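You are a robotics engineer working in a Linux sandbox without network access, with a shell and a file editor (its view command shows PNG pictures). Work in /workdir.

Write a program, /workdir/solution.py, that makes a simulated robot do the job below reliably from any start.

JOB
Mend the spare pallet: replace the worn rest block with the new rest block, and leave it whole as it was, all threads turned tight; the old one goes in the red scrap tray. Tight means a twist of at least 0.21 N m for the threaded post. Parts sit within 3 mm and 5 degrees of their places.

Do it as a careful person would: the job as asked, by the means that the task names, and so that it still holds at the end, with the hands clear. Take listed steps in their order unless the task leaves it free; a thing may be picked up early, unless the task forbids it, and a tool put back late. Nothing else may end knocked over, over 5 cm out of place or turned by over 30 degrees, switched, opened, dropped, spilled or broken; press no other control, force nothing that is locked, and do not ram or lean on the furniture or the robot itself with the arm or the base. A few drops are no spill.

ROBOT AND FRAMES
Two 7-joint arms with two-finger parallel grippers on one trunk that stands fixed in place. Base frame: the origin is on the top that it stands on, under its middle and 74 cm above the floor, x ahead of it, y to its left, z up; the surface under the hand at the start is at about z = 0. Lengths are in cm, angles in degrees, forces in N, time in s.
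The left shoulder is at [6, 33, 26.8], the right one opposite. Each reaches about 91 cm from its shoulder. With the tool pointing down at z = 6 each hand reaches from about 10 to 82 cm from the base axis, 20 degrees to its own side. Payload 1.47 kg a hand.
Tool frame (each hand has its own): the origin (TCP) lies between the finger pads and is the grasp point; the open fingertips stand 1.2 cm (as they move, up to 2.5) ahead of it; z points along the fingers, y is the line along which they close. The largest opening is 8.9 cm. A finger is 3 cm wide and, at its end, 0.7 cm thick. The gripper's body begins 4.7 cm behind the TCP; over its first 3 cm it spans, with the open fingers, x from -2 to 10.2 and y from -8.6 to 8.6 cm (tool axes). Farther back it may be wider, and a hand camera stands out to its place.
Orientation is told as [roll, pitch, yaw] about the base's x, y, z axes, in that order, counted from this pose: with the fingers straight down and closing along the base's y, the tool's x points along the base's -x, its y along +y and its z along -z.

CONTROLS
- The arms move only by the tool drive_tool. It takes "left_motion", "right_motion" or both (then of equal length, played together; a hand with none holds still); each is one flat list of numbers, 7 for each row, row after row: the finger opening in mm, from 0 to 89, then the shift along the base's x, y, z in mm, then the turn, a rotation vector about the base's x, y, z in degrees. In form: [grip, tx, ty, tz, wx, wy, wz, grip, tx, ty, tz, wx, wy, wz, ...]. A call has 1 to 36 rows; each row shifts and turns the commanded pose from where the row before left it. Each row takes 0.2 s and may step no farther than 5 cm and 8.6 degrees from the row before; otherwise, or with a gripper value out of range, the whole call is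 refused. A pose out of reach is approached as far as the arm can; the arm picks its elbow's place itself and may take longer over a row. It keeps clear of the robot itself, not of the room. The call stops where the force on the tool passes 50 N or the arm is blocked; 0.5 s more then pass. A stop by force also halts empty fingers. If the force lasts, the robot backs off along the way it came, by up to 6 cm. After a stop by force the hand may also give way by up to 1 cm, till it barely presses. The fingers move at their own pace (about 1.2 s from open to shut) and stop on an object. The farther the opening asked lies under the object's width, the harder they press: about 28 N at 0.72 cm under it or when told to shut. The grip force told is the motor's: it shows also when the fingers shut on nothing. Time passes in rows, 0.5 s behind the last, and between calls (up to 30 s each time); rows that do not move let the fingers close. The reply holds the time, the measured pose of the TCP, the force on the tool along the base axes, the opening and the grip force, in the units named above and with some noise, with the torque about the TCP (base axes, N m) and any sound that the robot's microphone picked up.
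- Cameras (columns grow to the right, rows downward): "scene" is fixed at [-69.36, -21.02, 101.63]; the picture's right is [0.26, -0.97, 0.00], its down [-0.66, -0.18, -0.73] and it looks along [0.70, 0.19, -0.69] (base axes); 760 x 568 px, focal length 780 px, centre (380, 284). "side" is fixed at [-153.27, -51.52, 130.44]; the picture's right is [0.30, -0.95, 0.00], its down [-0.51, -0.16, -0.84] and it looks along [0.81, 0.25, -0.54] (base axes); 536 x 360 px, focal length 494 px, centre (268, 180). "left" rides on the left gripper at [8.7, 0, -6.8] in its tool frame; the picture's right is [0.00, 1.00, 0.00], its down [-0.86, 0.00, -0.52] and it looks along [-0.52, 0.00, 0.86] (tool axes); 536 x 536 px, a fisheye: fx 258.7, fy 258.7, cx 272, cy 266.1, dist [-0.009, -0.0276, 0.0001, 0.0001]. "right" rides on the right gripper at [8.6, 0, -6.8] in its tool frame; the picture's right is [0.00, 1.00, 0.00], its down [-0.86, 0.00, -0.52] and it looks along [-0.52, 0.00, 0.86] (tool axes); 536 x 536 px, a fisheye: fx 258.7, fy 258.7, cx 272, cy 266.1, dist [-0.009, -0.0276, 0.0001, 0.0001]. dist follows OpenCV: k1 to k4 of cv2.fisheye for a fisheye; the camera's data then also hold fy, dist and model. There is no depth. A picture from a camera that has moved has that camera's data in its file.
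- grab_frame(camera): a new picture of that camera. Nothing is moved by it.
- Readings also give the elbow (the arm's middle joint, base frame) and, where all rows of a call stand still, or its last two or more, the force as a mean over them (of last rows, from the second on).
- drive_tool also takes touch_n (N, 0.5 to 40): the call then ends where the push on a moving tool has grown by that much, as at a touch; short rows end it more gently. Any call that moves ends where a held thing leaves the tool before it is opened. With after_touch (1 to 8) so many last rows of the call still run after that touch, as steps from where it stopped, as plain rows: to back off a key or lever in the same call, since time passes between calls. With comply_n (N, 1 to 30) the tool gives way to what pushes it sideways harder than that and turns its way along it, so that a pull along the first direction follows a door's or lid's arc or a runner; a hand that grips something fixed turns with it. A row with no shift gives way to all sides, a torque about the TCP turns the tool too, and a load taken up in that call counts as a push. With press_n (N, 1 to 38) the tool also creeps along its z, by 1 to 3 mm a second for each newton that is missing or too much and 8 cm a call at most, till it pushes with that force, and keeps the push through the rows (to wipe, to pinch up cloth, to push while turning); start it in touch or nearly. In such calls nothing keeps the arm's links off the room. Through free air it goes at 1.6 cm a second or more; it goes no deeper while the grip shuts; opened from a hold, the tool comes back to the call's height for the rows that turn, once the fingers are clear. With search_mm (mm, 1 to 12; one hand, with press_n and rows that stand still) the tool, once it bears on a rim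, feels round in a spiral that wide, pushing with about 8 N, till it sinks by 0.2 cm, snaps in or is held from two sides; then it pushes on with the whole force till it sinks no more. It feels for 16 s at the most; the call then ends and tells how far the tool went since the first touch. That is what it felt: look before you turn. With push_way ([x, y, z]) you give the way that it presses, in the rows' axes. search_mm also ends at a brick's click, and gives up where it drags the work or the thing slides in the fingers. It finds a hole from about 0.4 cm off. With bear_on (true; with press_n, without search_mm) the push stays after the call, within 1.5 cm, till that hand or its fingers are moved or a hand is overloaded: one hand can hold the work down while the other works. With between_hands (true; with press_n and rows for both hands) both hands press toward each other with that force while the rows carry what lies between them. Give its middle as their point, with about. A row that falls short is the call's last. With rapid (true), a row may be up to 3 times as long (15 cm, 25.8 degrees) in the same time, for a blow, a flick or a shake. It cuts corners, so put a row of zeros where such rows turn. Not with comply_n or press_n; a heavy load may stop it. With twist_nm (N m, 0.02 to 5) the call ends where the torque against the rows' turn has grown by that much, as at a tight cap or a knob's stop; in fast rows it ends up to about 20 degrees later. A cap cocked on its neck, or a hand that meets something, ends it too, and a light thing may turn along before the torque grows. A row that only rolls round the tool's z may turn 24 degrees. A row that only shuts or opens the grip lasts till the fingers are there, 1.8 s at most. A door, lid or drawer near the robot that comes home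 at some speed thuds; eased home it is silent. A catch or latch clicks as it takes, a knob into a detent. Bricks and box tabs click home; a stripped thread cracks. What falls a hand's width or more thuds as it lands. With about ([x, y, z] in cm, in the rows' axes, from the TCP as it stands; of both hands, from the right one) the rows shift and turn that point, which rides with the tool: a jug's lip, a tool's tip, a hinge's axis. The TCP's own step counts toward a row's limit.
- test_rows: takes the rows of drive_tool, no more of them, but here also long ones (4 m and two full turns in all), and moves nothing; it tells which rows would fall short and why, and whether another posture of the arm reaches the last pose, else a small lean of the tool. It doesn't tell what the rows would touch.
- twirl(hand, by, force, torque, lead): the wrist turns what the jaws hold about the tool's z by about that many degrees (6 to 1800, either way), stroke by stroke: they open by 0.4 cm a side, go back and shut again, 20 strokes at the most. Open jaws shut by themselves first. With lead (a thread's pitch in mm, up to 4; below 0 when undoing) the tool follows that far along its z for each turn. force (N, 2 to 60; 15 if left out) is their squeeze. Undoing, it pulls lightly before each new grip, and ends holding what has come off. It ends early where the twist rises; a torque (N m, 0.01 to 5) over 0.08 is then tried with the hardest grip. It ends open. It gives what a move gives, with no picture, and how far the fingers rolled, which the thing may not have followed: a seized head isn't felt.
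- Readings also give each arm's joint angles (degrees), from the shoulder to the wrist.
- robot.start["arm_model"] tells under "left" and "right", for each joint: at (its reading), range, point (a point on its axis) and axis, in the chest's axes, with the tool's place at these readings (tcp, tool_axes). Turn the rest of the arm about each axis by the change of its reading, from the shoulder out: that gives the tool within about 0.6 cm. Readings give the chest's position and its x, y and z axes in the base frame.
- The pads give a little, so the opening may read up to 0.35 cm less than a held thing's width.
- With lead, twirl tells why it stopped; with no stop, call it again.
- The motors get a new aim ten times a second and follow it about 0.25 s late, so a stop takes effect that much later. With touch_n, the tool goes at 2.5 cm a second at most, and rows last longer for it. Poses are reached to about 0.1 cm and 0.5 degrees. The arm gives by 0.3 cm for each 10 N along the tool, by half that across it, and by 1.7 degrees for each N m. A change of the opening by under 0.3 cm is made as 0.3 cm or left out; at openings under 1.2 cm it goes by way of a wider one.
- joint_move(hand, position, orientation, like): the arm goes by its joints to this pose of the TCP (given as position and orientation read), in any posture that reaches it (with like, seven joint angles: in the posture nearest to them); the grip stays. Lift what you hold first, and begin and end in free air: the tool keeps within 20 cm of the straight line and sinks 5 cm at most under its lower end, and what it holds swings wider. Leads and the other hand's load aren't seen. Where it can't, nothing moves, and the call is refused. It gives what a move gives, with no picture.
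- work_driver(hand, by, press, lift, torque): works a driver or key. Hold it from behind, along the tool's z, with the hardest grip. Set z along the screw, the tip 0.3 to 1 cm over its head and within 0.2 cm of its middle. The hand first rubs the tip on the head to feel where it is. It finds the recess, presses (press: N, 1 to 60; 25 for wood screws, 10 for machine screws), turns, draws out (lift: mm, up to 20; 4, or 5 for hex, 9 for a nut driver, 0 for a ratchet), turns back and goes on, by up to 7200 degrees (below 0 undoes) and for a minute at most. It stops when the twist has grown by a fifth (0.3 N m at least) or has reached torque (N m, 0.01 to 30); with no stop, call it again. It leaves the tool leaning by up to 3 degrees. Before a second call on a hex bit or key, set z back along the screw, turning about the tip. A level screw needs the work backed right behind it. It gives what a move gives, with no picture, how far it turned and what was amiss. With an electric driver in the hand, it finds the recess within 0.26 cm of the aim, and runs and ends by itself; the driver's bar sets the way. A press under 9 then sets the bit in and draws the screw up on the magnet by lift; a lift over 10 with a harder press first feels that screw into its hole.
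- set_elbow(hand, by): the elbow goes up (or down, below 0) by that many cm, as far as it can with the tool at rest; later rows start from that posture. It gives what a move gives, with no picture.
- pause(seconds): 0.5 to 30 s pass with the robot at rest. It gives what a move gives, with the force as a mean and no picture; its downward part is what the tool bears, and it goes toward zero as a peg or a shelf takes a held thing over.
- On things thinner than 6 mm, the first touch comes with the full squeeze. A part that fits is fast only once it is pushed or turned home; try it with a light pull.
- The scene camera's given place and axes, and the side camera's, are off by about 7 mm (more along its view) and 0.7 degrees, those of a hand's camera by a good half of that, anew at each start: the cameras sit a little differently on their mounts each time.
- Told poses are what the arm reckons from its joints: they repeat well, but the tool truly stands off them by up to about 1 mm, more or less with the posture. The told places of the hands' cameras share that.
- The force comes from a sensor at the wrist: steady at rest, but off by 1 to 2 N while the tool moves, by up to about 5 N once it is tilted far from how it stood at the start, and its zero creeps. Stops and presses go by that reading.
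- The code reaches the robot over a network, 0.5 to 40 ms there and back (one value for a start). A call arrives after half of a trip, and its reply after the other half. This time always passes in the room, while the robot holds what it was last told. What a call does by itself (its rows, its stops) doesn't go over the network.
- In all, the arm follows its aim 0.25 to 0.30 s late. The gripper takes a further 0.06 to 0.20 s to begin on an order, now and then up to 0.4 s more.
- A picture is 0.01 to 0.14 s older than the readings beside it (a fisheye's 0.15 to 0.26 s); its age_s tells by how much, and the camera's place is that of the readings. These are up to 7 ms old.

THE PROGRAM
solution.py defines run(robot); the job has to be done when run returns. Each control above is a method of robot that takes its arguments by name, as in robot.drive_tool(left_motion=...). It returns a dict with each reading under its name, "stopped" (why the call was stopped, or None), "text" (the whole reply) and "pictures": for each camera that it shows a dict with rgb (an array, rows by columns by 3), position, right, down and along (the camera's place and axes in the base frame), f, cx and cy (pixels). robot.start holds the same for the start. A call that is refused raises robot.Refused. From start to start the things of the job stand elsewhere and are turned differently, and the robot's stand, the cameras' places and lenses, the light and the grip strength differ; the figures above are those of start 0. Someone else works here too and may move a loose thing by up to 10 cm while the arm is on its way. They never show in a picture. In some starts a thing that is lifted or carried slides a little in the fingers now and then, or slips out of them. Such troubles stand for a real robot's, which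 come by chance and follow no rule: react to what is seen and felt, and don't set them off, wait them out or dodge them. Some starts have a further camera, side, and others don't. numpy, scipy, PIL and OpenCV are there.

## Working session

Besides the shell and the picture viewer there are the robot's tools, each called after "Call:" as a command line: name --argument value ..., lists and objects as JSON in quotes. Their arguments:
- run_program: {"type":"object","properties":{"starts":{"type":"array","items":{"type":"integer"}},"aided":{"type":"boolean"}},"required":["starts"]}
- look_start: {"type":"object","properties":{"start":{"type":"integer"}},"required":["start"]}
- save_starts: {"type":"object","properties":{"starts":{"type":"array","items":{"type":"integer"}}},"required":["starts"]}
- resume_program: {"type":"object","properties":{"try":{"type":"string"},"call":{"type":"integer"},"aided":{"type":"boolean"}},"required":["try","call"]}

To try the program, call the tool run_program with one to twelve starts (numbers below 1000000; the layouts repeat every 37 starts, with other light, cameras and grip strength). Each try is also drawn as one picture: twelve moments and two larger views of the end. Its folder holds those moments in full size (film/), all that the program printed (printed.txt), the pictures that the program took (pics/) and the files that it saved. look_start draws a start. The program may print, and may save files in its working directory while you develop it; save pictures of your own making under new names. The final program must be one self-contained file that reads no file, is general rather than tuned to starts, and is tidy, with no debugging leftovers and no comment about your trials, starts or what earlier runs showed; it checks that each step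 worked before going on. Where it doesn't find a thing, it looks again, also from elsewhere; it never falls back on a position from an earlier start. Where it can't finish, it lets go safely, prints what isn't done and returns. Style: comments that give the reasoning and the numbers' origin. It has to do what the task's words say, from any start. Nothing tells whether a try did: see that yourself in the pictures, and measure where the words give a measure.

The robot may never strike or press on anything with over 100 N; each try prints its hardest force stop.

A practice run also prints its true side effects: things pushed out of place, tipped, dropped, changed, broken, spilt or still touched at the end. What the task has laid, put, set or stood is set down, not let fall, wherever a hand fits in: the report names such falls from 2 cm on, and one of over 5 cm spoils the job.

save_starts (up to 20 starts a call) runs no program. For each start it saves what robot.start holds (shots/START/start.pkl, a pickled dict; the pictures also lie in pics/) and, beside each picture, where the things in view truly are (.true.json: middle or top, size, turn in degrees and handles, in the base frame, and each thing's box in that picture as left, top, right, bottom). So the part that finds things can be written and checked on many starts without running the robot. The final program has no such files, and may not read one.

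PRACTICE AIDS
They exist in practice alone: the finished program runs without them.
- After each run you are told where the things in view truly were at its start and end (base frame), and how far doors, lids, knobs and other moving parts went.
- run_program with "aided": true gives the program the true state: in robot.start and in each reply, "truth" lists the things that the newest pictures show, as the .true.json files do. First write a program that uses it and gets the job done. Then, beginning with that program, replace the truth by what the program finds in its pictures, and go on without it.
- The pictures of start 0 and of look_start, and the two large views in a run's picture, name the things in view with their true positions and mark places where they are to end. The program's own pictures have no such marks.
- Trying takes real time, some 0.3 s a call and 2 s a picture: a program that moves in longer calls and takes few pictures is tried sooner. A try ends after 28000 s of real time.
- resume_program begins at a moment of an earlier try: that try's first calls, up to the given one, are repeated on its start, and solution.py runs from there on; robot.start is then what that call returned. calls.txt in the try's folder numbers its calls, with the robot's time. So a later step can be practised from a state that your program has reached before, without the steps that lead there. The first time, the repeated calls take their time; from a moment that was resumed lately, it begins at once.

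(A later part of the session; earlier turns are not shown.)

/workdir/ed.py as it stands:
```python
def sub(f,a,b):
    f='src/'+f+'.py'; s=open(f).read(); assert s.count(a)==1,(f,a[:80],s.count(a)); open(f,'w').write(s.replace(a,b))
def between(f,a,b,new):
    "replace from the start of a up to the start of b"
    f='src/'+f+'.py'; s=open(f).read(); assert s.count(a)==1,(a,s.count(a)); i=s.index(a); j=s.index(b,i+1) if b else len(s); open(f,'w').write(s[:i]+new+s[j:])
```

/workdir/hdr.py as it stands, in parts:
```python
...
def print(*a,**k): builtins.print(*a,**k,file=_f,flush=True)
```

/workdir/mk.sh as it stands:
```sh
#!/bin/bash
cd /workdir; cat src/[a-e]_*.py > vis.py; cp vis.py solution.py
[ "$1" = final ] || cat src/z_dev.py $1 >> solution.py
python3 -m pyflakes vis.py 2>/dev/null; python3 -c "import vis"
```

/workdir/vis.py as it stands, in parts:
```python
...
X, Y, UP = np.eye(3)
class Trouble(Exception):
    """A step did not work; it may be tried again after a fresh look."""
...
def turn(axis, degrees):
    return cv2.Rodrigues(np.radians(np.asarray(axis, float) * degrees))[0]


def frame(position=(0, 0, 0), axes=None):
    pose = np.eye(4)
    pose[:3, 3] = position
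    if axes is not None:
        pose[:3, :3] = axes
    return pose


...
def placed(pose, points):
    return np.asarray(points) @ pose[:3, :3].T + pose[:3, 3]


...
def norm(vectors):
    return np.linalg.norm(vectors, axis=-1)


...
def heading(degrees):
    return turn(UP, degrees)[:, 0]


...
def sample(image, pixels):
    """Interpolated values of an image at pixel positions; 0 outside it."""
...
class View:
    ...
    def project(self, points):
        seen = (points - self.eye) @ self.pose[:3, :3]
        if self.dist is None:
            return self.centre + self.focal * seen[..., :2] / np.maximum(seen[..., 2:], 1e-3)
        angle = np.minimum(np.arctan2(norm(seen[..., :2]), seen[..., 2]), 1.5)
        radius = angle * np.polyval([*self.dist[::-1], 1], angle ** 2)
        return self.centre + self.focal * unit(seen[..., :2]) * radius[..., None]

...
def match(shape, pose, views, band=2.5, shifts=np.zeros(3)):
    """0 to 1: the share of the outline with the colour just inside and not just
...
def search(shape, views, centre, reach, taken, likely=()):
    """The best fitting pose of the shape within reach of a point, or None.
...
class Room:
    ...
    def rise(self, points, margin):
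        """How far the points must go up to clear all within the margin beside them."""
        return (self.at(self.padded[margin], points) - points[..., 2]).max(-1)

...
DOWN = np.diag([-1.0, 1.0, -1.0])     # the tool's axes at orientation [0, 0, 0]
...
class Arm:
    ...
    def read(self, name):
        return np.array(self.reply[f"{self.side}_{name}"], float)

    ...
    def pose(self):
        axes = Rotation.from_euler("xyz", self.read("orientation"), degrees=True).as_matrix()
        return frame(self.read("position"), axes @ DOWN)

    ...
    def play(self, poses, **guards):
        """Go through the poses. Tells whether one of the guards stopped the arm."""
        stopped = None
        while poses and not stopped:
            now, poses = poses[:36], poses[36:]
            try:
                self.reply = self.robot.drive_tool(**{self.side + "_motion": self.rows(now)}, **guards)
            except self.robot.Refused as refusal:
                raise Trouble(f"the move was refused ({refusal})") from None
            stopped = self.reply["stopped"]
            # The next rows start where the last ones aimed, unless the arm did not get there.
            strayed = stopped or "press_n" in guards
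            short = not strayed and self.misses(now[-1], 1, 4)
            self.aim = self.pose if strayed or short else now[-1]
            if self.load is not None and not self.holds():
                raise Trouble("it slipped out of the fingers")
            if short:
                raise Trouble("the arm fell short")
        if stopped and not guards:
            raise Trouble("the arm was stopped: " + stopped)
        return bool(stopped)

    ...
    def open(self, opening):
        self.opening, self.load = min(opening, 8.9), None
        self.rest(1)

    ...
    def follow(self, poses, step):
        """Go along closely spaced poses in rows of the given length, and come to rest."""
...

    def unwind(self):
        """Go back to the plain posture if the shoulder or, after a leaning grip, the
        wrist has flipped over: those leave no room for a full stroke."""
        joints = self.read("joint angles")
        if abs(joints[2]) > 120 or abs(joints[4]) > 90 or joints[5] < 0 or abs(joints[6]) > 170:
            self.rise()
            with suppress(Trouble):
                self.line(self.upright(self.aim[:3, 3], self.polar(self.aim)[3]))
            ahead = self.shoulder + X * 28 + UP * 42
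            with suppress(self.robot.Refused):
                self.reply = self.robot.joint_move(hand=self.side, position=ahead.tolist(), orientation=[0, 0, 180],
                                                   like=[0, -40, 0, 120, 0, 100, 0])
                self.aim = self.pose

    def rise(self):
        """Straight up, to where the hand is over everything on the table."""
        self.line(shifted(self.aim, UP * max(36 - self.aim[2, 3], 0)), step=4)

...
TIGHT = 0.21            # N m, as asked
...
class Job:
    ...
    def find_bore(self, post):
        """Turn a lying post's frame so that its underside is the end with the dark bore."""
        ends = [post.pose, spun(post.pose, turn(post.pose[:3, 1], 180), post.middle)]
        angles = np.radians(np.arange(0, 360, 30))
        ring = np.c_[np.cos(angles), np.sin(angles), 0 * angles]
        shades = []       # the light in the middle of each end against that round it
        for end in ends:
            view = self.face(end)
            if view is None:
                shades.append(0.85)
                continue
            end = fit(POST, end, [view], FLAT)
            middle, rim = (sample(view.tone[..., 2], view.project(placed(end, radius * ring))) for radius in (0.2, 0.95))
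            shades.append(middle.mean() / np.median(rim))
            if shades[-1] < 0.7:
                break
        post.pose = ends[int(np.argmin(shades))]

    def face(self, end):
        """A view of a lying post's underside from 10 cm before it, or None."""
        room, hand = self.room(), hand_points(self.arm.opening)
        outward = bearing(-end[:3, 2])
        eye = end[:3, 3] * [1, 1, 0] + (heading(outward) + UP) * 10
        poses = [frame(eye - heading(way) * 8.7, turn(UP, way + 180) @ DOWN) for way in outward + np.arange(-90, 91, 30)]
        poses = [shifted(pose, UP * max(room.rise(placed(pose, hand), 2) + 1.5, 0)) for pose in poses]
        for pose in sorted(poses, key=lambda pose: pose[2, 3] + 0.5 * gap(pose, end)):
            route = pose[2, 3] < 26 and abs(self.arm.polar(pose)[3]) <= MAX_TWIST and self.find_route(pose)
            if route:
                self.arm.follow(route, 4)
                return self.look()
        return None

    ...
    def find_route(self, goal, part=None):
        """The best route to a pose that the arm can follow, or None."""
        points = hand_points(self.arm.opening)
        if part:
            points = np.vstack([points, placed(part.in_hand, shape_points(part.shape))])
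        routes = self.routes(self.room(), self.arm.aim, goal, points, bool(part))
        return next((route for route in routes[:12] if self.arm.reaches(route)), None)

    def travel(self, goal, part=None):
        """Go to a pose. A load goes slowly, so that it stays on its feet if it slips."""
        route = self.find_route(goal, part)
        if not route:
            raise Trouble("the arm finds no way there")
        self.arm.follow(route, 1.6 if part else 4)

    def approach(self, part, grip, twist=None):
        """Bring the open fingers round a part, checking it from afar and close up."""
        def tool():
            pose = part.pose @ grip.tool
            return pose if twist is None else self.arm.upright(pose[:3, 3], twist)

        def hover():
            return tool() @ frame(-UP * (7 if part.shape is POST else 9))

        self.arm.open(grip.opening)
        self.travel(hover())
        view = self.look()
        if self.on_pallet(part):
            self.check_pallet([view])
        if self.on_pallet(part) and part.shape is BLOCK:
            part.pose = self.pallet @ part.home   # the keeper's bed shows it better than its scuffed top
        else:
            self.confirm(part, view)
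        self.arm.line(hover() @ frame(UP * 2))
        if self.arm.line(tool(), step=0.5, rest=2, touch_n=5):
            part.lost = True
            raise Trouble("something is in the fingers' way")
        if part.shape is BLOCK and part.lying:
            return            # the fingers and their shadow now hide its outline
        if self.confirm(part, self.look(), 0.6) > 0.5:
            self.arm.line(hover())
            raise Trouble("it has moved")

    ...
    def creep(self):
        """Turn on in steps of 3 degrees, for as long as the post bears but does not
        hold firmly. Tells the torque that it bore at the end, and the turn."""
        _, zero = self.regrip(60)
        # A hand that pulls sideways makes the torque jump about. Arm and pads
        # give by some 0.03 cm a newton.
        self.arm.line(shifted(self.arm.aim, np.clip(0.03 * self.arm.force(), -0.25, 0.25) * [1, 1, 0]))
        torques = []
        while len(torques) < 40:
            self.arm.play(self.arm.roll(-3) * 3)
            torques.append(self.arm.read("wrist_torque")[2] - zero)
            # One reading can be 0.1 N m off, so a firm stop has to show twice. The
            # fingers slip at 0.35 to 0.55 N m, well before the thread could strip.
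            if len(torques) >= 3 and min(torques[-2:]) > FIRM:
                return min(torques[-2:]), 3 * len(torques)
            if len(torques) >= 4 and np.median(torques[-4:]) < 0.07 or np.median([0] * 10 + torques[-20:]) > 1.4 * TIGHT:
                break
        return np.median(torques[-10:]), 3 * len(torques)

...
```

```bash
cd /workdir && cat > u24.py <<'EOF'
import re,glob,sys,numpy as np
def calls(f):
    out=[];load=False
    for l in open(f):
        m=re.match(r'  #(\d+) (ELBOW |JOINT )?t\S+ (?:n(\d+))?(.*?)\[([^\]]*)\] \[([^\]]*)\].* q \[(.*?)\] e \[(.*?)\]',l.replace('push_way=[0, 0, -1]',''))
        if m:
            w=re.search(r' w (\S+) (\S+)',l)
            if w: load=float(w.group(2))>10
            A=lambda s:np.array(s.split(','),float)
            out.append(dict(n=int(m.group(1)),k=(m.group(2) or 'n'+m.group(3)).strip(),p=A(m.group(5)),o=A(m.group(6)),q=A(m.group(7)),e=A(m.group(8)),load=load,l=l))
    return out
def show(c):
    sh=np.array([6,33 if c['side'] else -33]); d=c['p'][:2]-sh; u=d/np.linalg.norm(d); e=c['e'][:2]-sh
    return f"#{c['n']}{c['k']} b{np.degrees(np.arctan2(d[1],d[0])):.0f} r{np.linalg.norm(d):.0f} z{c['p'][2]:.0f} q{c['q'][[0,1,2,6]].astype(int)} a{u[0]*e[1]-u[1]*e[0]:.0f} ez{c['e'][2]:.0f}"
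if __name__=='__main__':
  for f in sorted(sum((glob.glob(f'runs/{a}*/log.txt') for a in sys.argv[1:]),[])):
    C=calls(f); side=np.median([c['e'][1] for c in C])>0
    C=[dict(c,side=side) for c in C if (c['e'][1]>0)==side]
    for i in range(1,len(C)):
        if abs(C[i]['q'][2])>95 and abs(C[i-1]['q'][2])<=95 and C[i]['k']!='ELBOW':
            j=next((k for k in range(i,len(C)) if abs(C[k]['q'][2])<=95),len(C)-1)
            print(f[5:-8],'L' if C[i]['load'] else '-',show(C[i-1]),'->',show(C[i]),'| min ez',min(c['e'][2] for c in C[i:j+1]),'until',C[j]['n'],C[j]['k'])
EOF
python3 u24.py 032 024 | sed 's/  */ /g; s/\[ /[/g'; for r in 020_start1 025_start68 027_start74 030_start82; do grep 'leant\|was blocked' runs/$r/log.txt | sed -e 's/, / /g; s/ F .* q / q /' | cut -c1-250 | head -2; done
```

```text
032_start102 L #124n3 b-2 r25 z18 q[64 -75 -52 -83] a-27 ez37 -> #126n25 b15 r45 z14 q[121 -15 -104 35] a-7 ez55 | min ez 54.0 until 131 n8
032_start104 L #163n3 b-2 r25 z18 q[71 -83 -53 -78] a-29 ez33 -> #165n23 b6 r49 z14 q[117 -40 -100 45] a-16 ez49 | min ez 49.0 until 175 JOINT
032_start105 L #144n13 b-21 r19 z12 q[52 -67 -37 94] a16 ez42 -> #146n24 b14 r43 z4 q[101 -30 -116 78] a13 ez51 | min ez 51.0 until 156 JOINT
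032_start105 L #171ELBOW b-76 r41 z12 q[155 -11 -79 30] a6 ez56 -> #173n5 b-76 r40 z7 q[175 -23 -101 44] a12 ez53 | min ez 50.0 until 176 n9
032_start105 L #212n4 b14 r43 z4 q[43 22 -55 24] a-9 ez53 -> #214n23 b-21 r19 z13 q[157 78 -134 28] a-22 ez36 | min ez 14.0 until 251 JOINT
032_start106 L #122n2 b-2 r25 z18 q[60 -69 -50 -86] a-25 ez40 -> #124n23 b9 r48 z13 q[127 -18 -115 31] a-8 ez54 | min ez 43.0 until 144 n27
032_start106 L #203n4 b-25 r39 z4 q[37 13 -59 -72] a6 ez55 -> #205n27 b9 r21 z13 q[145 67 -133 18] a21 ez41 | min ez 41.0 until 219 JOINT
032_start109 L #123n3 b-2 r25 z18 q[65 -76 -52 -82] a-27 ez37 -> #125n23 b4 r50 z13 q[124 -29 -113 33] a-12 ez52 | min ez 45.0 until 136 n11
  #2 t2.6 n6 [31.8 -37.36 37.48] [-0.2 -0.2 -9.4] q [55 -56 -32 125 -28 105 -142] STOP row 4 (right hand): the arm was blocked; the commanded pose is now the measured the right forearm leant on something up to 20 N
!! survey the arm was stopped: stopped in row 4 (right hand): the arm was blocked; the commanded pose is now the measured one
  #365 t577.9 n1 [46.09 22.33 9.6] [-52.2 89.3 38.0] q [84 -101 -112 130 -16 52 -102]  the left forearm leant on something up to 4 N
  #366 t579.7 n11 touch_n=3 [46.14 22.29 9.51] [-69.7 87.9 20.3] q [84 -101 -112 130 -16 52 -103] STOP row 7 (left hand): the arm was blocked (forearm on something outside); the comm the left forearm leant on something up to 58 N
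  #103 t156.2 n11 touch_n=3 [48.75 32.08 13.03] [-92.7 89.3 57.5] q [106 -65 -145 152 -70 -66 -38] e [17 59 35] STOP row 6 (left hand): the arm was blocked (forearm on something outside); the comm the left forearm leant on something up to 56 N
  #104 t157.4 n1 [48.75 32.08 13.03] [-92.9 89.3 57.3] q [106 -65 -145 152 -70 -66 -38] e [17 59 35]  the left forearm leant on something up to 8 N
  #306 t465.6 n36 [24.87 -30.28 28.93] [-0.2 0.3 -133.0] q [75 -79 -30 147 -31 108 11] e [1 -61 37]  the right upper arm leant on something up to 6 N
numpy/_core/fromnumeric.py:3860: RuntimeWarning: Mean of empty slice.
  return _methods._mean(a, axis=axis, dtype=dtype,
numpy/_core/_methods.py:144: RuntimeWarning: invalid value encountered in scalar divide
  ret = ret.dtype.type(ret / rcount)
```

```bash
cd /workdir && awk '/^  #/{n=substr($1,2)+0} n>=296 && n<=312' runs/030_start82/log.txt | grep -v 'test_rows\|picture\|drift' | sed -e 's/, / /g; s/  */ /g; s/ T .* q / q /; s/the force on the tool changed.*; the c//' | cut -c1-200; ls runs/030_start82/film; python3 -c "
import cv2,glob,numpy as np
f=sorted(glob.glob('runs/030_start82/film/*'))
cv2.imwrite('v/a.png',np.hstack([cv2.imread(f[i]) for i in (2,8)]))"
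```

```text
 #296 t446.9 n1 [27.96 -31.68 23.89] [0.0 0.3 73.2] F [-0.2 -0.15 -0.16] q [-6 -55 7 156 6 78 104] e [-15 -30 48] 
 #298 t449.2 n8 [21.69 -43.45 11.23] [0.1 -0.1 98.5] F [0.29 -0.83 -0.26] q [-18 -60 -20 178 -20 62 62] e [-16 -28 46] 
< confirm <keeper plate [ 21.18 -39.14 0. ]y98.4t0.0> = 0.16 
 #300 t450.0 n1 [21.8 -43.55 9.24] [0.1 -0.1 98.5] F [-0.2 -0.1 0.4] q [-19 -56 -22 180 -22 56 62] e [-15 -28 47] 
 #301 t454.5 n16 touch_n=5 [21.82 -43.56 2.26] [0.0 0.0 98.5] F [-0.02 0.01 0.19] q [12 -57 -76 179 -75 57 92] e [-16 -43 44] 
< confirm <keeper plate [ 21.19 -39.13 0. ]y98.4t0.0> = 0.01 
 #303 t456.4 n3 [21.8 -43.56 2.27] [0.1 0.0 98.2] F [-0.38 -0.09 0.7] q [11 -57 -76 179 -75 57 92] e [-16 -43 44] 
 #304 t457.7 n4 touch_n=12 [21.79 -43.57 3.77] [0.1 0.1 98.2] F [-0.4 -0.3 -2.1] q [9 -62 -70 179 -70 62 90] e [-18 -42 42] 
< take <keeper plate [ 21.19 -39.13 0. ]y98.4t0.0 hand [-4.47 -0.03 2.27]y179.8t179.9> = None 
> fit_on <keeper plate [ 21.19 -39.13 0. ]y98.4t0.0 hand [-4.47 -0.03 2.27]y179.8t179.9> [ 27.01 -29.56 3.6 ]y-45.5t0.0
 #306 t465.6 n36 [24.87 -30.28 28.93] [-0.2 0.3 -133.0] F [-0.2 -0.4 -1.5] q [75 -79 -30 147 -31 108 11] e [1 -61 37] the right upper arm leant on something up to 6 N
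 #307 t470.6 n22 [23.98 -26.38 12.79] [-0.2 -0.7 -45.7] F [1.58 -3.56 2.11] q [83 -98 -56 170 -58 104 -60] e [7 -63 26] 
 #308 ELBOW t472.8 [23.97 -26.37 12.78] [-0.1 -0.7 -45.7] q [82 -97 -56 170 -58 103 -61] e [6.2 -62.8 26.0] None t: 472.8 left_position: [28.94 32.99 38.61] left_orientation: [-0.1 0.2 55.2] left_forc
< sight_load <keeper plate [ 21.19 -39.13 0. ]y98.4t0.0 hand [-4.2 -0.02 3.34]y-179.9t167.1> = view 
< fit_pallet = [ 27.01 -29.62 2.4 ]y-45.5t0.0 
< check_pallet = None pallet [ 27.01 -29.56 2.4 ]y-45.5t0.0 
 #310 t474.0 n2 [23.61 -26.02 12.54] [-1.0 -12.8 -45.5] F [0.1 -0.4 -1.6] q [88 -89 -49 173 -59 102 -52] e [9 -62 31] 
 #311 t475.1 n3 [23.61 -25.98 11.74] [-1.1 -12.9 -45.0] F [0.0 -0.4 -1.4] q [88 -89 -52 174 -61 101 -52] e [9 -62 31] 
 #312 t476.7 n5 [23.68 -26.07 11.8] [-1.1 -12.8 -45.5] F [-0.1 -0.1 -1.6] q [88 -88 -51 174 -61 101 -52] e [9 -62 31] 
00_0s.png
01_52s.png
02_76s.png
03_111s.png
04_147s.png
05_207s.png
06_259s.png
07_364s.png
08_454s.png
09_657s.png
10_771s.png
11_889s.png
```

View /workdir/v/a.png

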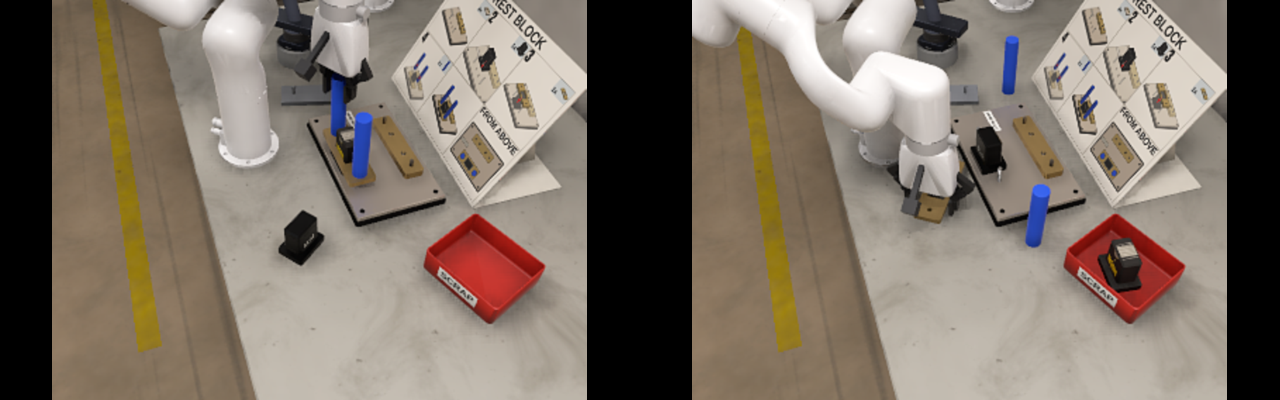

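```bash
cd /workdir && cat > e1.py <<'EOF'
from ed import *
between('d_arm','''    def unwind(self):''','''            self.rise()
            with suppress(Trouble):''','''    def flipped(self):
        """Whether the upper arm, on its way in over the shoulder, has turned round
        instead of tipping back. The elbow would then sink toward the table."""
        joints = self.read("joint angles")
        return joints[1] > 30 and abs(joints[2]) > 95

    def unwind(self):
        """Go back to the plain posture if shoulder or wrist has flipped over or is
        near the end of its range: that leaves no room for a full stroke."""
        joints = self.read("joint angles")
        if self.flipped() or joints[5] < 0 or (np.abs(joints[[2, 4, 6]]) > [120, 90, 170]).any():
''')
sub('d_arm','''        if stopped and not guards:
''','''        if stopped and (not guards or self.load is not None and "blocked" in stopped):
''')
between('e_job','''    def travel(self, goal, part=None):''','''    def approach(self''','''    def travel(self, goal, part=None):
        """Go to a pose. A load goes slowly, so that it stays on its feet if it slips."""
        for again in (False, True):
            if again:
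                self.arm.unwind()
            route = self.find_route(goal, part)
            if not route:
                raise Trouble("the arm finds no way there")
            self.arm.follow(route, 1.6 if part else 4)
            if not self.arm.flipped():
                return

''')
sub('e_job','''            middle, rim = (sample(view.tone[..., 2], view.project(placed(end, radius * ring))) for radius in (0.2, 0.95))
''','''            middle, rim = sample(view.tone[..., 2], view.project(placed(end, [0.2 * ring, 0.95 * ring])))
''')
sub('e_job','''        poses = [frame(eye - heading(way) * 8.7, turn(UP, way + 180) @ DOWN) for way in outward + np.arange(-90, 91, 30)]
''','''        poses = [frame(eye - heading(way) * 8.7, turn(UP, way + 180) @ DOWN)      # the camera is 8.7 cm off the TCP
                 for way in outward + np.arange(-90, 91, 30)]
''')
sub('e_job','''            if len(torques) >= 4 and np.median(torques[-4:]) < 0.07 or np.median([0] * 10 + torques[-20:]) > 1.4 * TIGHT:
                break
''','''            loose = len(torques) >= 4 and np.median(torques[-4:]) < 0.07
            slipping = np.median([0] * 10 + torques[-20:]) > 1.4 * TIGHT
            if loose or slipping:
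                break
''')
EOF
python3 e1.py; ./mk.sh; awk 'length>120' vis.py
```

```text
(no output)
```

Call:
run_program --starts '[105,106,108,112,113,114,115,116,117,118,119,120]' --aided true

```text
start 105: the program ran to its end; ended at 688 s after 447 calls; force stops 0; side effects: none; picture: runs/033_start105/film.png
truly, at the start (base frame, cm): new rest block middle [9.8, 9.7, 3.3], turned 164.0 degrees; keeper plate middle [23.5, 26.0, 4.1], turned -135.0 degrees; threaded post middle [27.7, 30.3, 11.5], turned -135.0 degrees; threaded post middle [19.2, 21.8, 11.5], turned -135.0 degrees; worn rest block middle [23.5, 26.0, 5.7], turned -135.0 degrees; red scrap tray top [15.7, -6.4, 0.4], turned -148.0 degrees; post stand middle [32.7, 49.0, 1.5], turned -126.0 degrees
truly, at the end (base frame, cm): new rest block middle [23.5, 26.1, 5.7], turned -135.0 degrees; keeper plate middle [23.5, 26.0, 4.1], turned -135.0 degrees; threaded post middle [27.7, 30.3, 11.4], turned -133.0 degrees; threaded post middle [19.2, 21.8, 11.4], turned -176.0 degrees; worn rest block middle [15.5, -6.1, 3.7], turned 152.0 degrees; red scrap tray top [15.7, -6.4, 0.4], turned -148.0 degrees; spare pallet middle [27.2, 22.3, 3.0], turned -135.0 degrees; post stand middle [32.7, 49.0, 1.5], turned -126.0 degrees; leaflet middle [57.2, 9.3, 13.3], turned -144.0 degrees; scrap tray middle [15.7, -6.4, 2.5], turned -148.0 degrees
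The pallet is mended.

start 106: the program ran to its end; ended at 768 s after 469 calls; force stops 0; side effects: none; picture: runs/033_start106/film.png
truly, at the start (base frame, cm): new rest block middle [24.5, -49.2, 3.3], turned -105.0 degrees; keeper plate middle [27.0, -29.6, 4.1], turned -45.0 degrees; threaded post middle [22.8, -25.3, 11.5], turned -45.0 degrees; threaded post middle [31.3, -33.8, 11.5], turned -45.0 degrees; worn rest block middle [27.0, -29.6, 5.7], turned -45.0 degrees; red scrap tray top [60.0, -40.1, 0.4], turned -62.0 degrees; leaflet middle [44.5, -1.6, 13.3], turned -29.0 degrees; scrap tray middle [60.0, -40.1, 2.5], turned -62.0 degrees; spare pallet middle [30.7, -25.8, 3.0], turned -45.0 degrees; post stand middle [12.1, -13.8, 1.5], turned -27.0 degrees
truly, at the end (base frame, cm): new rest block middle [27.0, -29.5, 5.7], turned -45.0 degrees; keeper plate middle [27.0, -29.5, 4.1], turned -45.0 degrees; threaded post middle [22.8, -25.3, 11.4], turned -125.0 degrees; threaded post middle [31.3, -33.8, 11.4], turned -140.0 degrees; worn rest block middle [60.1, -40.1, 3.7], turned -3.0 degrees; red scrap tray top [60.0, -40.1, 0.4], turned -62.0 degrees; spare pallet middle [30.8, -25.8, 3.0], turned -45.0 degrees; post stand middle [12.1, -13.8, 1.5], turned -27.0 degrees; leaflet middle [44.5, -1.6, 13.3], turned -29.0 degrees; scrap tray middle [60.0, -40.1, 2.5], turned -62.0 degrees
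The pallet is mended.

start 108: the program ran to its end; ended at 729 s after 479 calls; force stops 0; side effects: none; picture: runs/033_start108/film.png
truly, at the start (base frame, cm): new rest block middle [21.0, 2.9, 3.3], turned -168.0 degrees; keeper plate middle [23.2, 25.0, 4.1], turned -90.0 degrees; threaded post middle [23.2, 31.0, 11.5], turned -90.0 degrees; threaded post middle [23.2, 19.0, 11.5], turned -90.0 degrees; worn rest block middle [23.2, 25.0, 5.7], turned -90.0 degrees; red scrap tray top [50.0, 1.7, 0.4], turned -60.0 degrees; leaflet middle [51.5, 37.2, 13.3], turned -96.0 degrees; scrap tray middle [50.0, 1.7, 2.5], turned -60.0 degrees; post stand middle [18.5, 46.8, 1.5], turned -83.0 degrees; spare pallet middle [28.5, 25.0, 3.0], turned -90.0 degrees
truly, at the end (base frame, cm): new rest block middle [23.2, 25.0, 5.7], turned -90.0 degrees; keeper plate middle [23.2, 25.0, 4.1], turned -90.0 degrees; threaded post middle [23.2, 31.0, 11.4], turned -133.0 degrees; threaded post middle [23.1, 19.0, 11.4], turned 152.0 degrees; worn rest block middle [50.0, 2.0, 3.7], turned 0.0 degrees; red scrap tray top [50.0, 1.7, 0.4], turned -60.0 degrees; spare pallet middle [28.4, 25.0, 3.0], turned -90.0 degrees; leaflet middle [51.5, 37.2, 13.3], turned -96.0 degrees; post stand middle [18.5, 46.8, 1.5], turned -83.0 degrees; scrap tray middle [50.0, 1.7, 2.5], turned -60.0 degrees
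The pallet is mended.

start 112: the program ran to its end; ended at 709 s after 468 calls; force stops 0; side effects: none; picture: runs/033_start112/film.png
truly, at the start (base frame, cm): new rest block middle [10.3, 16.8, 3.3], turned 101.0 degrees; keeper plate middle [27.0, 29.6, 4.1], turned -135.0 degrees; threaded post middle [31.3, 33.8, 11.5], turned -135.0 degrees; threaded post middle [22.8, 25.3, 11.5], turned -135.0 degrees; worn rest block middle [27.0, 29.6, 5.7], turned -135.0 degrees; red scrap tray top [18.4, -3.4, 0.4], turned -115.0 degrees; post stand middle [42.4, 43.8, 1.5], turned -138.0 degrees; spare pallet middle [30.7, 25.8, 3.0], turned -135.0 degrees; scrap tray middle [18.4, -3.4, 2.5], turned -115.0 degrees
truly, at the end (base frame, cm): new rest block middle [26.8, 29.9, 5.7], turned -136.0 degrees; keeper plate middle [26.9, 29.9, 4.1], turned -136.0 degrees; threaded post middle [31.1, 34.1, 11.4], turned -127.0 degrees; threaded post middle [22.5, 25.8, 11.4], turned -161.0 degrees; worn rest block middle [18.3, -3.2, 3.7], turned 155.0 degrees; red scrap tray top [18.4, -3.4, 0.4], turned -115.0 degrees; spare pallet middle [30.5, 26.1, 3.0], turned -136.0 degrees; post stand middle [42.4, 43.8, 1.5], turned -138.0 degrees; leaflet middle [55.1, 9.2, 13.3], turned -134.0 degrees; scrap tray middle [18.4, -3.4, 2.5], turned -115.0 degrees
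Trouble to take the keeper plate off: it slipped out of the fingers.
The pallet is mended.

start 113: the program ran to its end; ended at 679 s after 435 calls; force stops 0; side effects: none; picture: runs/033_start113/film.png
truly, at the start (base frame, cm): new rest block middle [1.7, 11.8, 3.3], turned 100.0 degrees; keeper plate middle [27.0, 22.5, 4.1], turned -135.0 degrees; threaded post middle [31.3, 26.7, 11.5], turned -135.0 degrees; threaded post middle [22.8, 18.2, 11.5], turned -135.0 degrees; worn rest block middle [27.0, 22.5, 5.7], turned -135.0 degrees; red scrap tray top [16.0, -8.1, 0.4], turned -106.0 degrees; post stand middle [37.3, 44.5, 1.5], turned -166.0 degrees; spare pallet middle [30.7, 18.8, 3.0], turned -135.0 degrees
truly, at the end (base frame, cm): new rest block middle [27.0, 22.5, 5.7], turned -135.0 degrees; keeper plate middle [26.9, 22.5, 4.1], turned -135.0 degrees; threaded post middle [31.3, 26.7, 11.4], turned -134.0 degrees; threaded post middle [22.8, 18.2, 11.4], turned -179.0 degrees; worn rest block middle [16.1, -8.2, 3.7], turned 164.0 degrees; red scrap tray top [16.0, -8.1, 0.4], turned -106.0 degrees; spare pallet middle [30.7, 18.8, 3.0], turned -135.0 degrees; post stand middle [37.3, 44.5, 1.5], turned -166.0 degrees; leaflet middle [58.0, 4.4, 13.3], turned -137.0 degrees; scrap tray middle [16.0, -8.1, 2.5], turned -106.0 degrees
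The pallet is mended.

start 114: the program ran to its end; ended at 795 s after 515 calls; force stops 0; side effects: none; picture: runs/033_start114/film.png
truly, at the start (base frame, cm): new rest block middle [12.5, 11.2, 3.3], turned 59.0 degrees; keeper plate middle [27.0, 29.6, 4.1], turned -135.0 degrees; threaded post middle [31.3, 33.8, 11.5], turned -135.0 degrees; threaded post middle [22.8, 25.3, 11.5], turned -135.0 degrees; worn rest block middle [27.0, 29.6, 5.7], turned -135.0 degrees; red scrap tray top [16.8, -5.9, 0.4], turned -138.0 degrees; post stand middle [44.7, 45.8, 1.5], turned -115.0 degrees; spare pallet middle [30.7, 25.8, 3.0], turned -135.0 degrees
truly, at the end (base frame, cm): new rest block middle [27.0, 29.5, 5.7], turned 45.0 degrees; keeper plate middle [27.0, 29.5, 4.1], turned 45.0 degrees; threaded post middle [31.3, 33.8, 11.4], turned -122.0 degrees; threaded post middle [22.8, 25.3, 11.4], turned -163.0 degrees; worn rest block middle [17.0, -5.8, 3.7], turned 131.0 degrees; red scrap tray top [16.8, -5.9, 0.4], turned -138.0 degrees; spare pallet middle [30.8, 25.8, 3.0], turned -135.0 degrees; post stand middle [44.7, 45.8, 1.5], turned -115.0 degrees; leaflet middle [60.7, 4.9, 13.3], turned -135.0 degrees
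Trouble to put the keeper plate back: something is in the fingers' way.
Trouble to put the keeper plate back: the arm was stopped: stopped in row 3 (left hand): the arm was blocked (arm near the robot's body); the commanded pose is now the measured one.
The pallet is mended.

start 115: the program ran to its end; ended at 678 s after 431 calls; force stops 0; side effects: none; picture: runs/033_start115/film.png
truly, at the start (base frame, cm): new rest block middle [9.6, 21.2, 3.3], turned -133.0 degrees; keeper plate middle [27.0, 22.5, 4.1], turned -135.0 degrees; threaded post middle [31.3, 26.7, 11.5], turned -135.0 degrees; threaded post middle [22.8, 18.2, 11.5], turned -135.0 degrees; worn rest block middle [27.0, 22.5, 5.7], turned -135.0 degrees; red scrap tray top [13.0, -11.8, 0.4], turned -165.0 degrees; post stand middle [45.6, 42.4, 1.5], turned -109.0 degrees; spare pallet middle [30.7, 18.8, 3.0], turned -135.0 degrees; scrap tray middle [13.0, -11.8, 2.5], turned -165.0 degrees
truly, at the end (base frame, cm): new rest block middle [26.9, 22.5, 5.7], turned 45.0 degrees; keeper plate middle [26.9, 22.5, 4.1], turned -135.0 degrees; threaded post middle [31.1, 26.7, 11.4], turned -136.0 degrees; threaded post middle [22.7, 18.2, 11.4], turned -177.0 degrees; worn rest block middle [12.8, -11.8, 3.7], turned 105.0 degrees; red scrap tray top [13.0, -11.8, 0.4], turned -165.0 degrees; spare pallet middle [30.6, 18.8, 3.0], turned -135.0 degrees; leaflet middle [55.4, 5.9, 13.3], turned -130.0 degrees; post stand middle [45.6, 42.4, 1.5], turned -109.0 degrees; scrap tray middle [13.0, -11.8, 2.5], turned -165.0 degrees
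The pallet is mended.

start 116: the program ran to its end; ended at 686 s after 442 calls; force stops 0; side effects: none; picture: runs/033_start116/film.png
truly, at the start (base frame, cm): new rest block middle [28.9, -39.8, 3.3], turned -77.0 degrees; keeper plate middle [27.0, -22.5, 4.1], turned -45.0 degrees; threaded post middle [22.8, -18.2, 11.5], turned -45.0 degrees; threaded post middle [31.3, -26.7, 11.5], turned -45.0 degrees; worn rest block middle [27.0, -22.5, 5.7], turned -45.0 degrees; red scrap tray top [53.6, -39.4, 0.4], turned -62.0 degrees; scrap tray middle [53.6, -39.4, 2.5], turned -62.0 degrees; leaflet middle [59.7, 2.0, 13.3], turned -45.0 degrees; spare pallet middle [30.7, -18.8, 3.0], turned -45.0 degrees; post stand middle [13.3, -5.6, 1.5], turned -51.0 degrees
truly, at the end (base frame, cm): new rest block middle [27.0, -22.5, 5.7], turned -45.0 degrees; keeper plate middle [27.0, -22.5, 4.1], turned -45.0 degrees; threaded post middle [22.8, -18.2, 11.4], turned -82.0 degrees; threaded post middle [31.3, -26.7, 11.4], turned -125.0 degrees; worn rest block middle [53.5, -39.5, 3.7], turned -3.0 degrees; red scrap tray top [53.6, -39.4, 0.4], turned -62.0 degrees; spare pallet middle [30.7, -18.8, 3.0], turned -45.0 degrees; post stand middle [13.3, -5.6, 1.5], turned -51.0 degrees; scrap tray middle [53.6, -39.4, 2.5], turned -62.0 degrees; leaflet middle [59.7, 2.0, 13.3], turned -45.0 degrees
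The pallet is mended.

start 117: the program ran to its end; ended at 661 s after 433 calls; force stops 0; side effects: none; picture: runs/033_start117/film.png
truly, at the start (base frame, cm): new rest block middle [11.6, 20.7, 3.3], turned 130.0 degrees; keeper plate middle [27.0, 22.5, 4.1], turned -135.0 degrees; threaded post middle [31.3, 26.7, 11.5], turned -135.0 degrees; threaded post middle [22.8, 18.2, 11.5], turned -135.0 degrees; worn rest block middle [27.0, 22.5, 5.7], turned -135.0 degrees; red scrap tray top [12.9, -8.7, 0.4], turned -153.0 degrees; post stand middle [49.7, 37.5, 1.5], turned -163.0 degrees; leaflet middle [51.5, 2.2, 13.3], turned -121.0 degrees; spare pallet middle [30.7, 18.8, 3.0], turned -135.0 degrees
truly, at the end (base frame, cm): new rest block middle [27.0, 22.5, 5.7], turned -135.0 degrees; keeper plate middle [27.0, 22.5, 4.1], turned -135.0 degrees; threaded post middle [31.2, 26.7, 11.4], turned -138.0 degrees; threaded post middle [22.7, 18.2, 11.4], turned -179.0 degrees; worn rest block middle [12.8, -9.0, 3.7], turned 147.0 degrees; red scrap tray top [12.9, -8.7, 0.4], turned -153.0 degrees; spare pallet middle [30.6, 18.8, 3.0], turned -135.0 degrees; leaflet middle [51.5, 2.2, 13.3], turned -121.0 degrees; post stand middle [49.7, 37.5, 1.5], turned -163.0 degrees; scrap tray middle [12.9, -8.7, 2.5], turned -153.0 degrees
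The pallet is mended.

start 118: the program ran to its end; ended at 686 s after 431 calls; force stops 0; side effects: none; picture: runs/033_start118/film.png
truly, at the start (base frame, cm): new rest block middle [27.2, -50.9, 3.3], turned 143.0 degrees; keeper plate middle [27.0, -29.6, 4.1], turned -45.0 degrees; threaded post middle [22.8, -25.3, 11.5], turned -45.0 degrees; threaded post middle [31.3, -33.8, 11.5], turned -45.0 degrees; worn rest block middle [27.0, -29.6, 5.7], turned -45.0 degrees; red scrap tray top [51.7, -44.5, 0.4], turned -11.0 degrees; leaflet middle [49.0, -3.8, 13.3], turned -49.0 degrees; scrap tray middle [51.7, -44.5, 2.5], turned -11.0 degrees; spare pallet middle [30.7, -25.8, 3.0], turned -45.0 degrees; post stand middle [13.7, -12.9, 1.5], turned -42.0 degrees
truly, at the end (base frame, cm): new rest block middle [27.0, -29.6, 5.7], turned 135.0 degrees; keeper plate middle [27.0, -29.6, 4.1], turned -45.0 degrees; threaded post middle [22.8, -25.3, 11.4], turned -101.0 degrees; threaded post middle [31.2, -33.8, 11.4], turned -141.0 degrees; worn rest block middle [51.7, -44.6, 3.7], turned -71.0 degrees; red scrap tray top [51.7, -44.5, 0.4], turned -11.0 degrees; spare pallet middle [30.7, -25.8, 3.0], turned -45.0 degrees; post stand middle [13.7, -12.9, 1.5], turned -42.0 degrees; leaflet middle [49.0, -3.8, 13.3], turned -49.0 degrees; scrap tray middle [51.7, -44.5, 2.5], turned -11.0 degrees
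The pallet is mended.

start 119: the program ran to its end; ended at 730 s after 466 calls; force stops 0; side effects: none; picture: runs/033_start119/film.png
truly, at the start (base frame, cm): new rest block middle [27.6, -50.8, 3.3], turned 81.0 degrees; keeper plate middle [27.0, -29.6, 4.1], turned -45.0 degrees; threaded post middle [22.8, -25.3, 11.5], turned -45.0 degrees; threaded post middle [31.3, -33.8, 11.5], turned -45.0 degrees; worn rest block middle [27.0, -29.6, 5.7], turned -45.0 degrees; red scrap tray top [57.8, -42.7, 0.4], turned -24.0 degrees; leaflet middle [45.4, -7.1, 13.3], turned -47.0 degrees; spare pallet middle [30.7, -25.8, 3.0], turned -45.0 degrees; scrap tray middle [57.8, -42.7, 2.5], turned -24.0 degrees
truly, at the end (base frame, cm): new rest block middle [27.0, -29.6, 5.7], turned 135.0 degrees; keeper plate middle [27.1, -29.6, 4.1], turned 135.0 degrees; threaded post middle [22.8, -25.4, 11.4], turned -94.0 degrees; threaded post middle [31.3, -33.9, 11.4], turned -143.0 degrees; worn rest block middle [57.7, -42.7, 3.7], turned -84.0 degrees; red scrap tray top [57.8, -42.7, 0.4], turned -24.0 degrees; spare pallet middle [30.7, -25.9, 3.0], turned -45.0 degrees; leaflet middle [45.4, -7.1, 13.3], turned -47.0 degrees; post stand middle [9.8, -12.5, 1.5], turned -62.0 degrees; scrap tray middle [57.8, -42.7, 2.5], turned -24.0 degrees
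Trouble to take the keeper plate off: it slipped out of the fingers.
The pallet is mended.

start 120: the program ran to its end; ended at 645 s after 423 calls; force stops 0; side effects: none; picture: runs/033_start120/film.png
truly, at the start (base frame, cm): new rest block middle [0.5, 16.1, 3.3], turned -3.0 degrees; keeper plate middle [27.0, 29.6, 4.1], turned -135.0 degrees; threaded post middle [31.3, 33.8, 11.5], turned -135.0 degrees; threaded post middle [22.8, 25.3, 11.5], turned -135.0 degrees; worn rest block middle [27.0, 29.6, 5.7], turned -135.0 degrees; red scrap tray top [16.2, -4.8, 0.4], turned -147.0 degrees; post stand middle [44.1, 45.2, 1.5], turned -98.0 degrees; spare pallet middle [30.7, 25.8, 3.0], turned -135.0 degrees; leaflet middle [54.4, 6.8, 13.3], turned -121.0 degrees; scrap tray middle [16.2, -4.8, 2.5], turned -147.0 degrees
truly, at the end (base frame, cm): new rest block middle [27.0, 29.5, 5.7], turned 45.0 degrees; keeper plate middle [27.1, 29.5, 4.1], turned -135.0 degrees; threaded post middle [31.3, 33.8, 11.4], turned -122.0 degrees; threaded post middle [22.8, 25.3, 11.4], turned -160.0 degrees; worn rest block middle [16.3, -4.9, 3.7], turned 152.0 degrees; red scrap tray top [16.2, -4.8, 0.4], turned -147.0 degrees; spare pallet middle [30.7, 25.8, 3.0], turned -135.0 degrees; post stand middle [44.1, 45.2, 1.5], turned -98.0 degrees; leaflet middle [54.4, 6.8, 13.3], turned -121.0 degrees; scrap tray middle [16.2, -4.8, 2.5], turned -147.0 degrees
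The pallet is mended.
```

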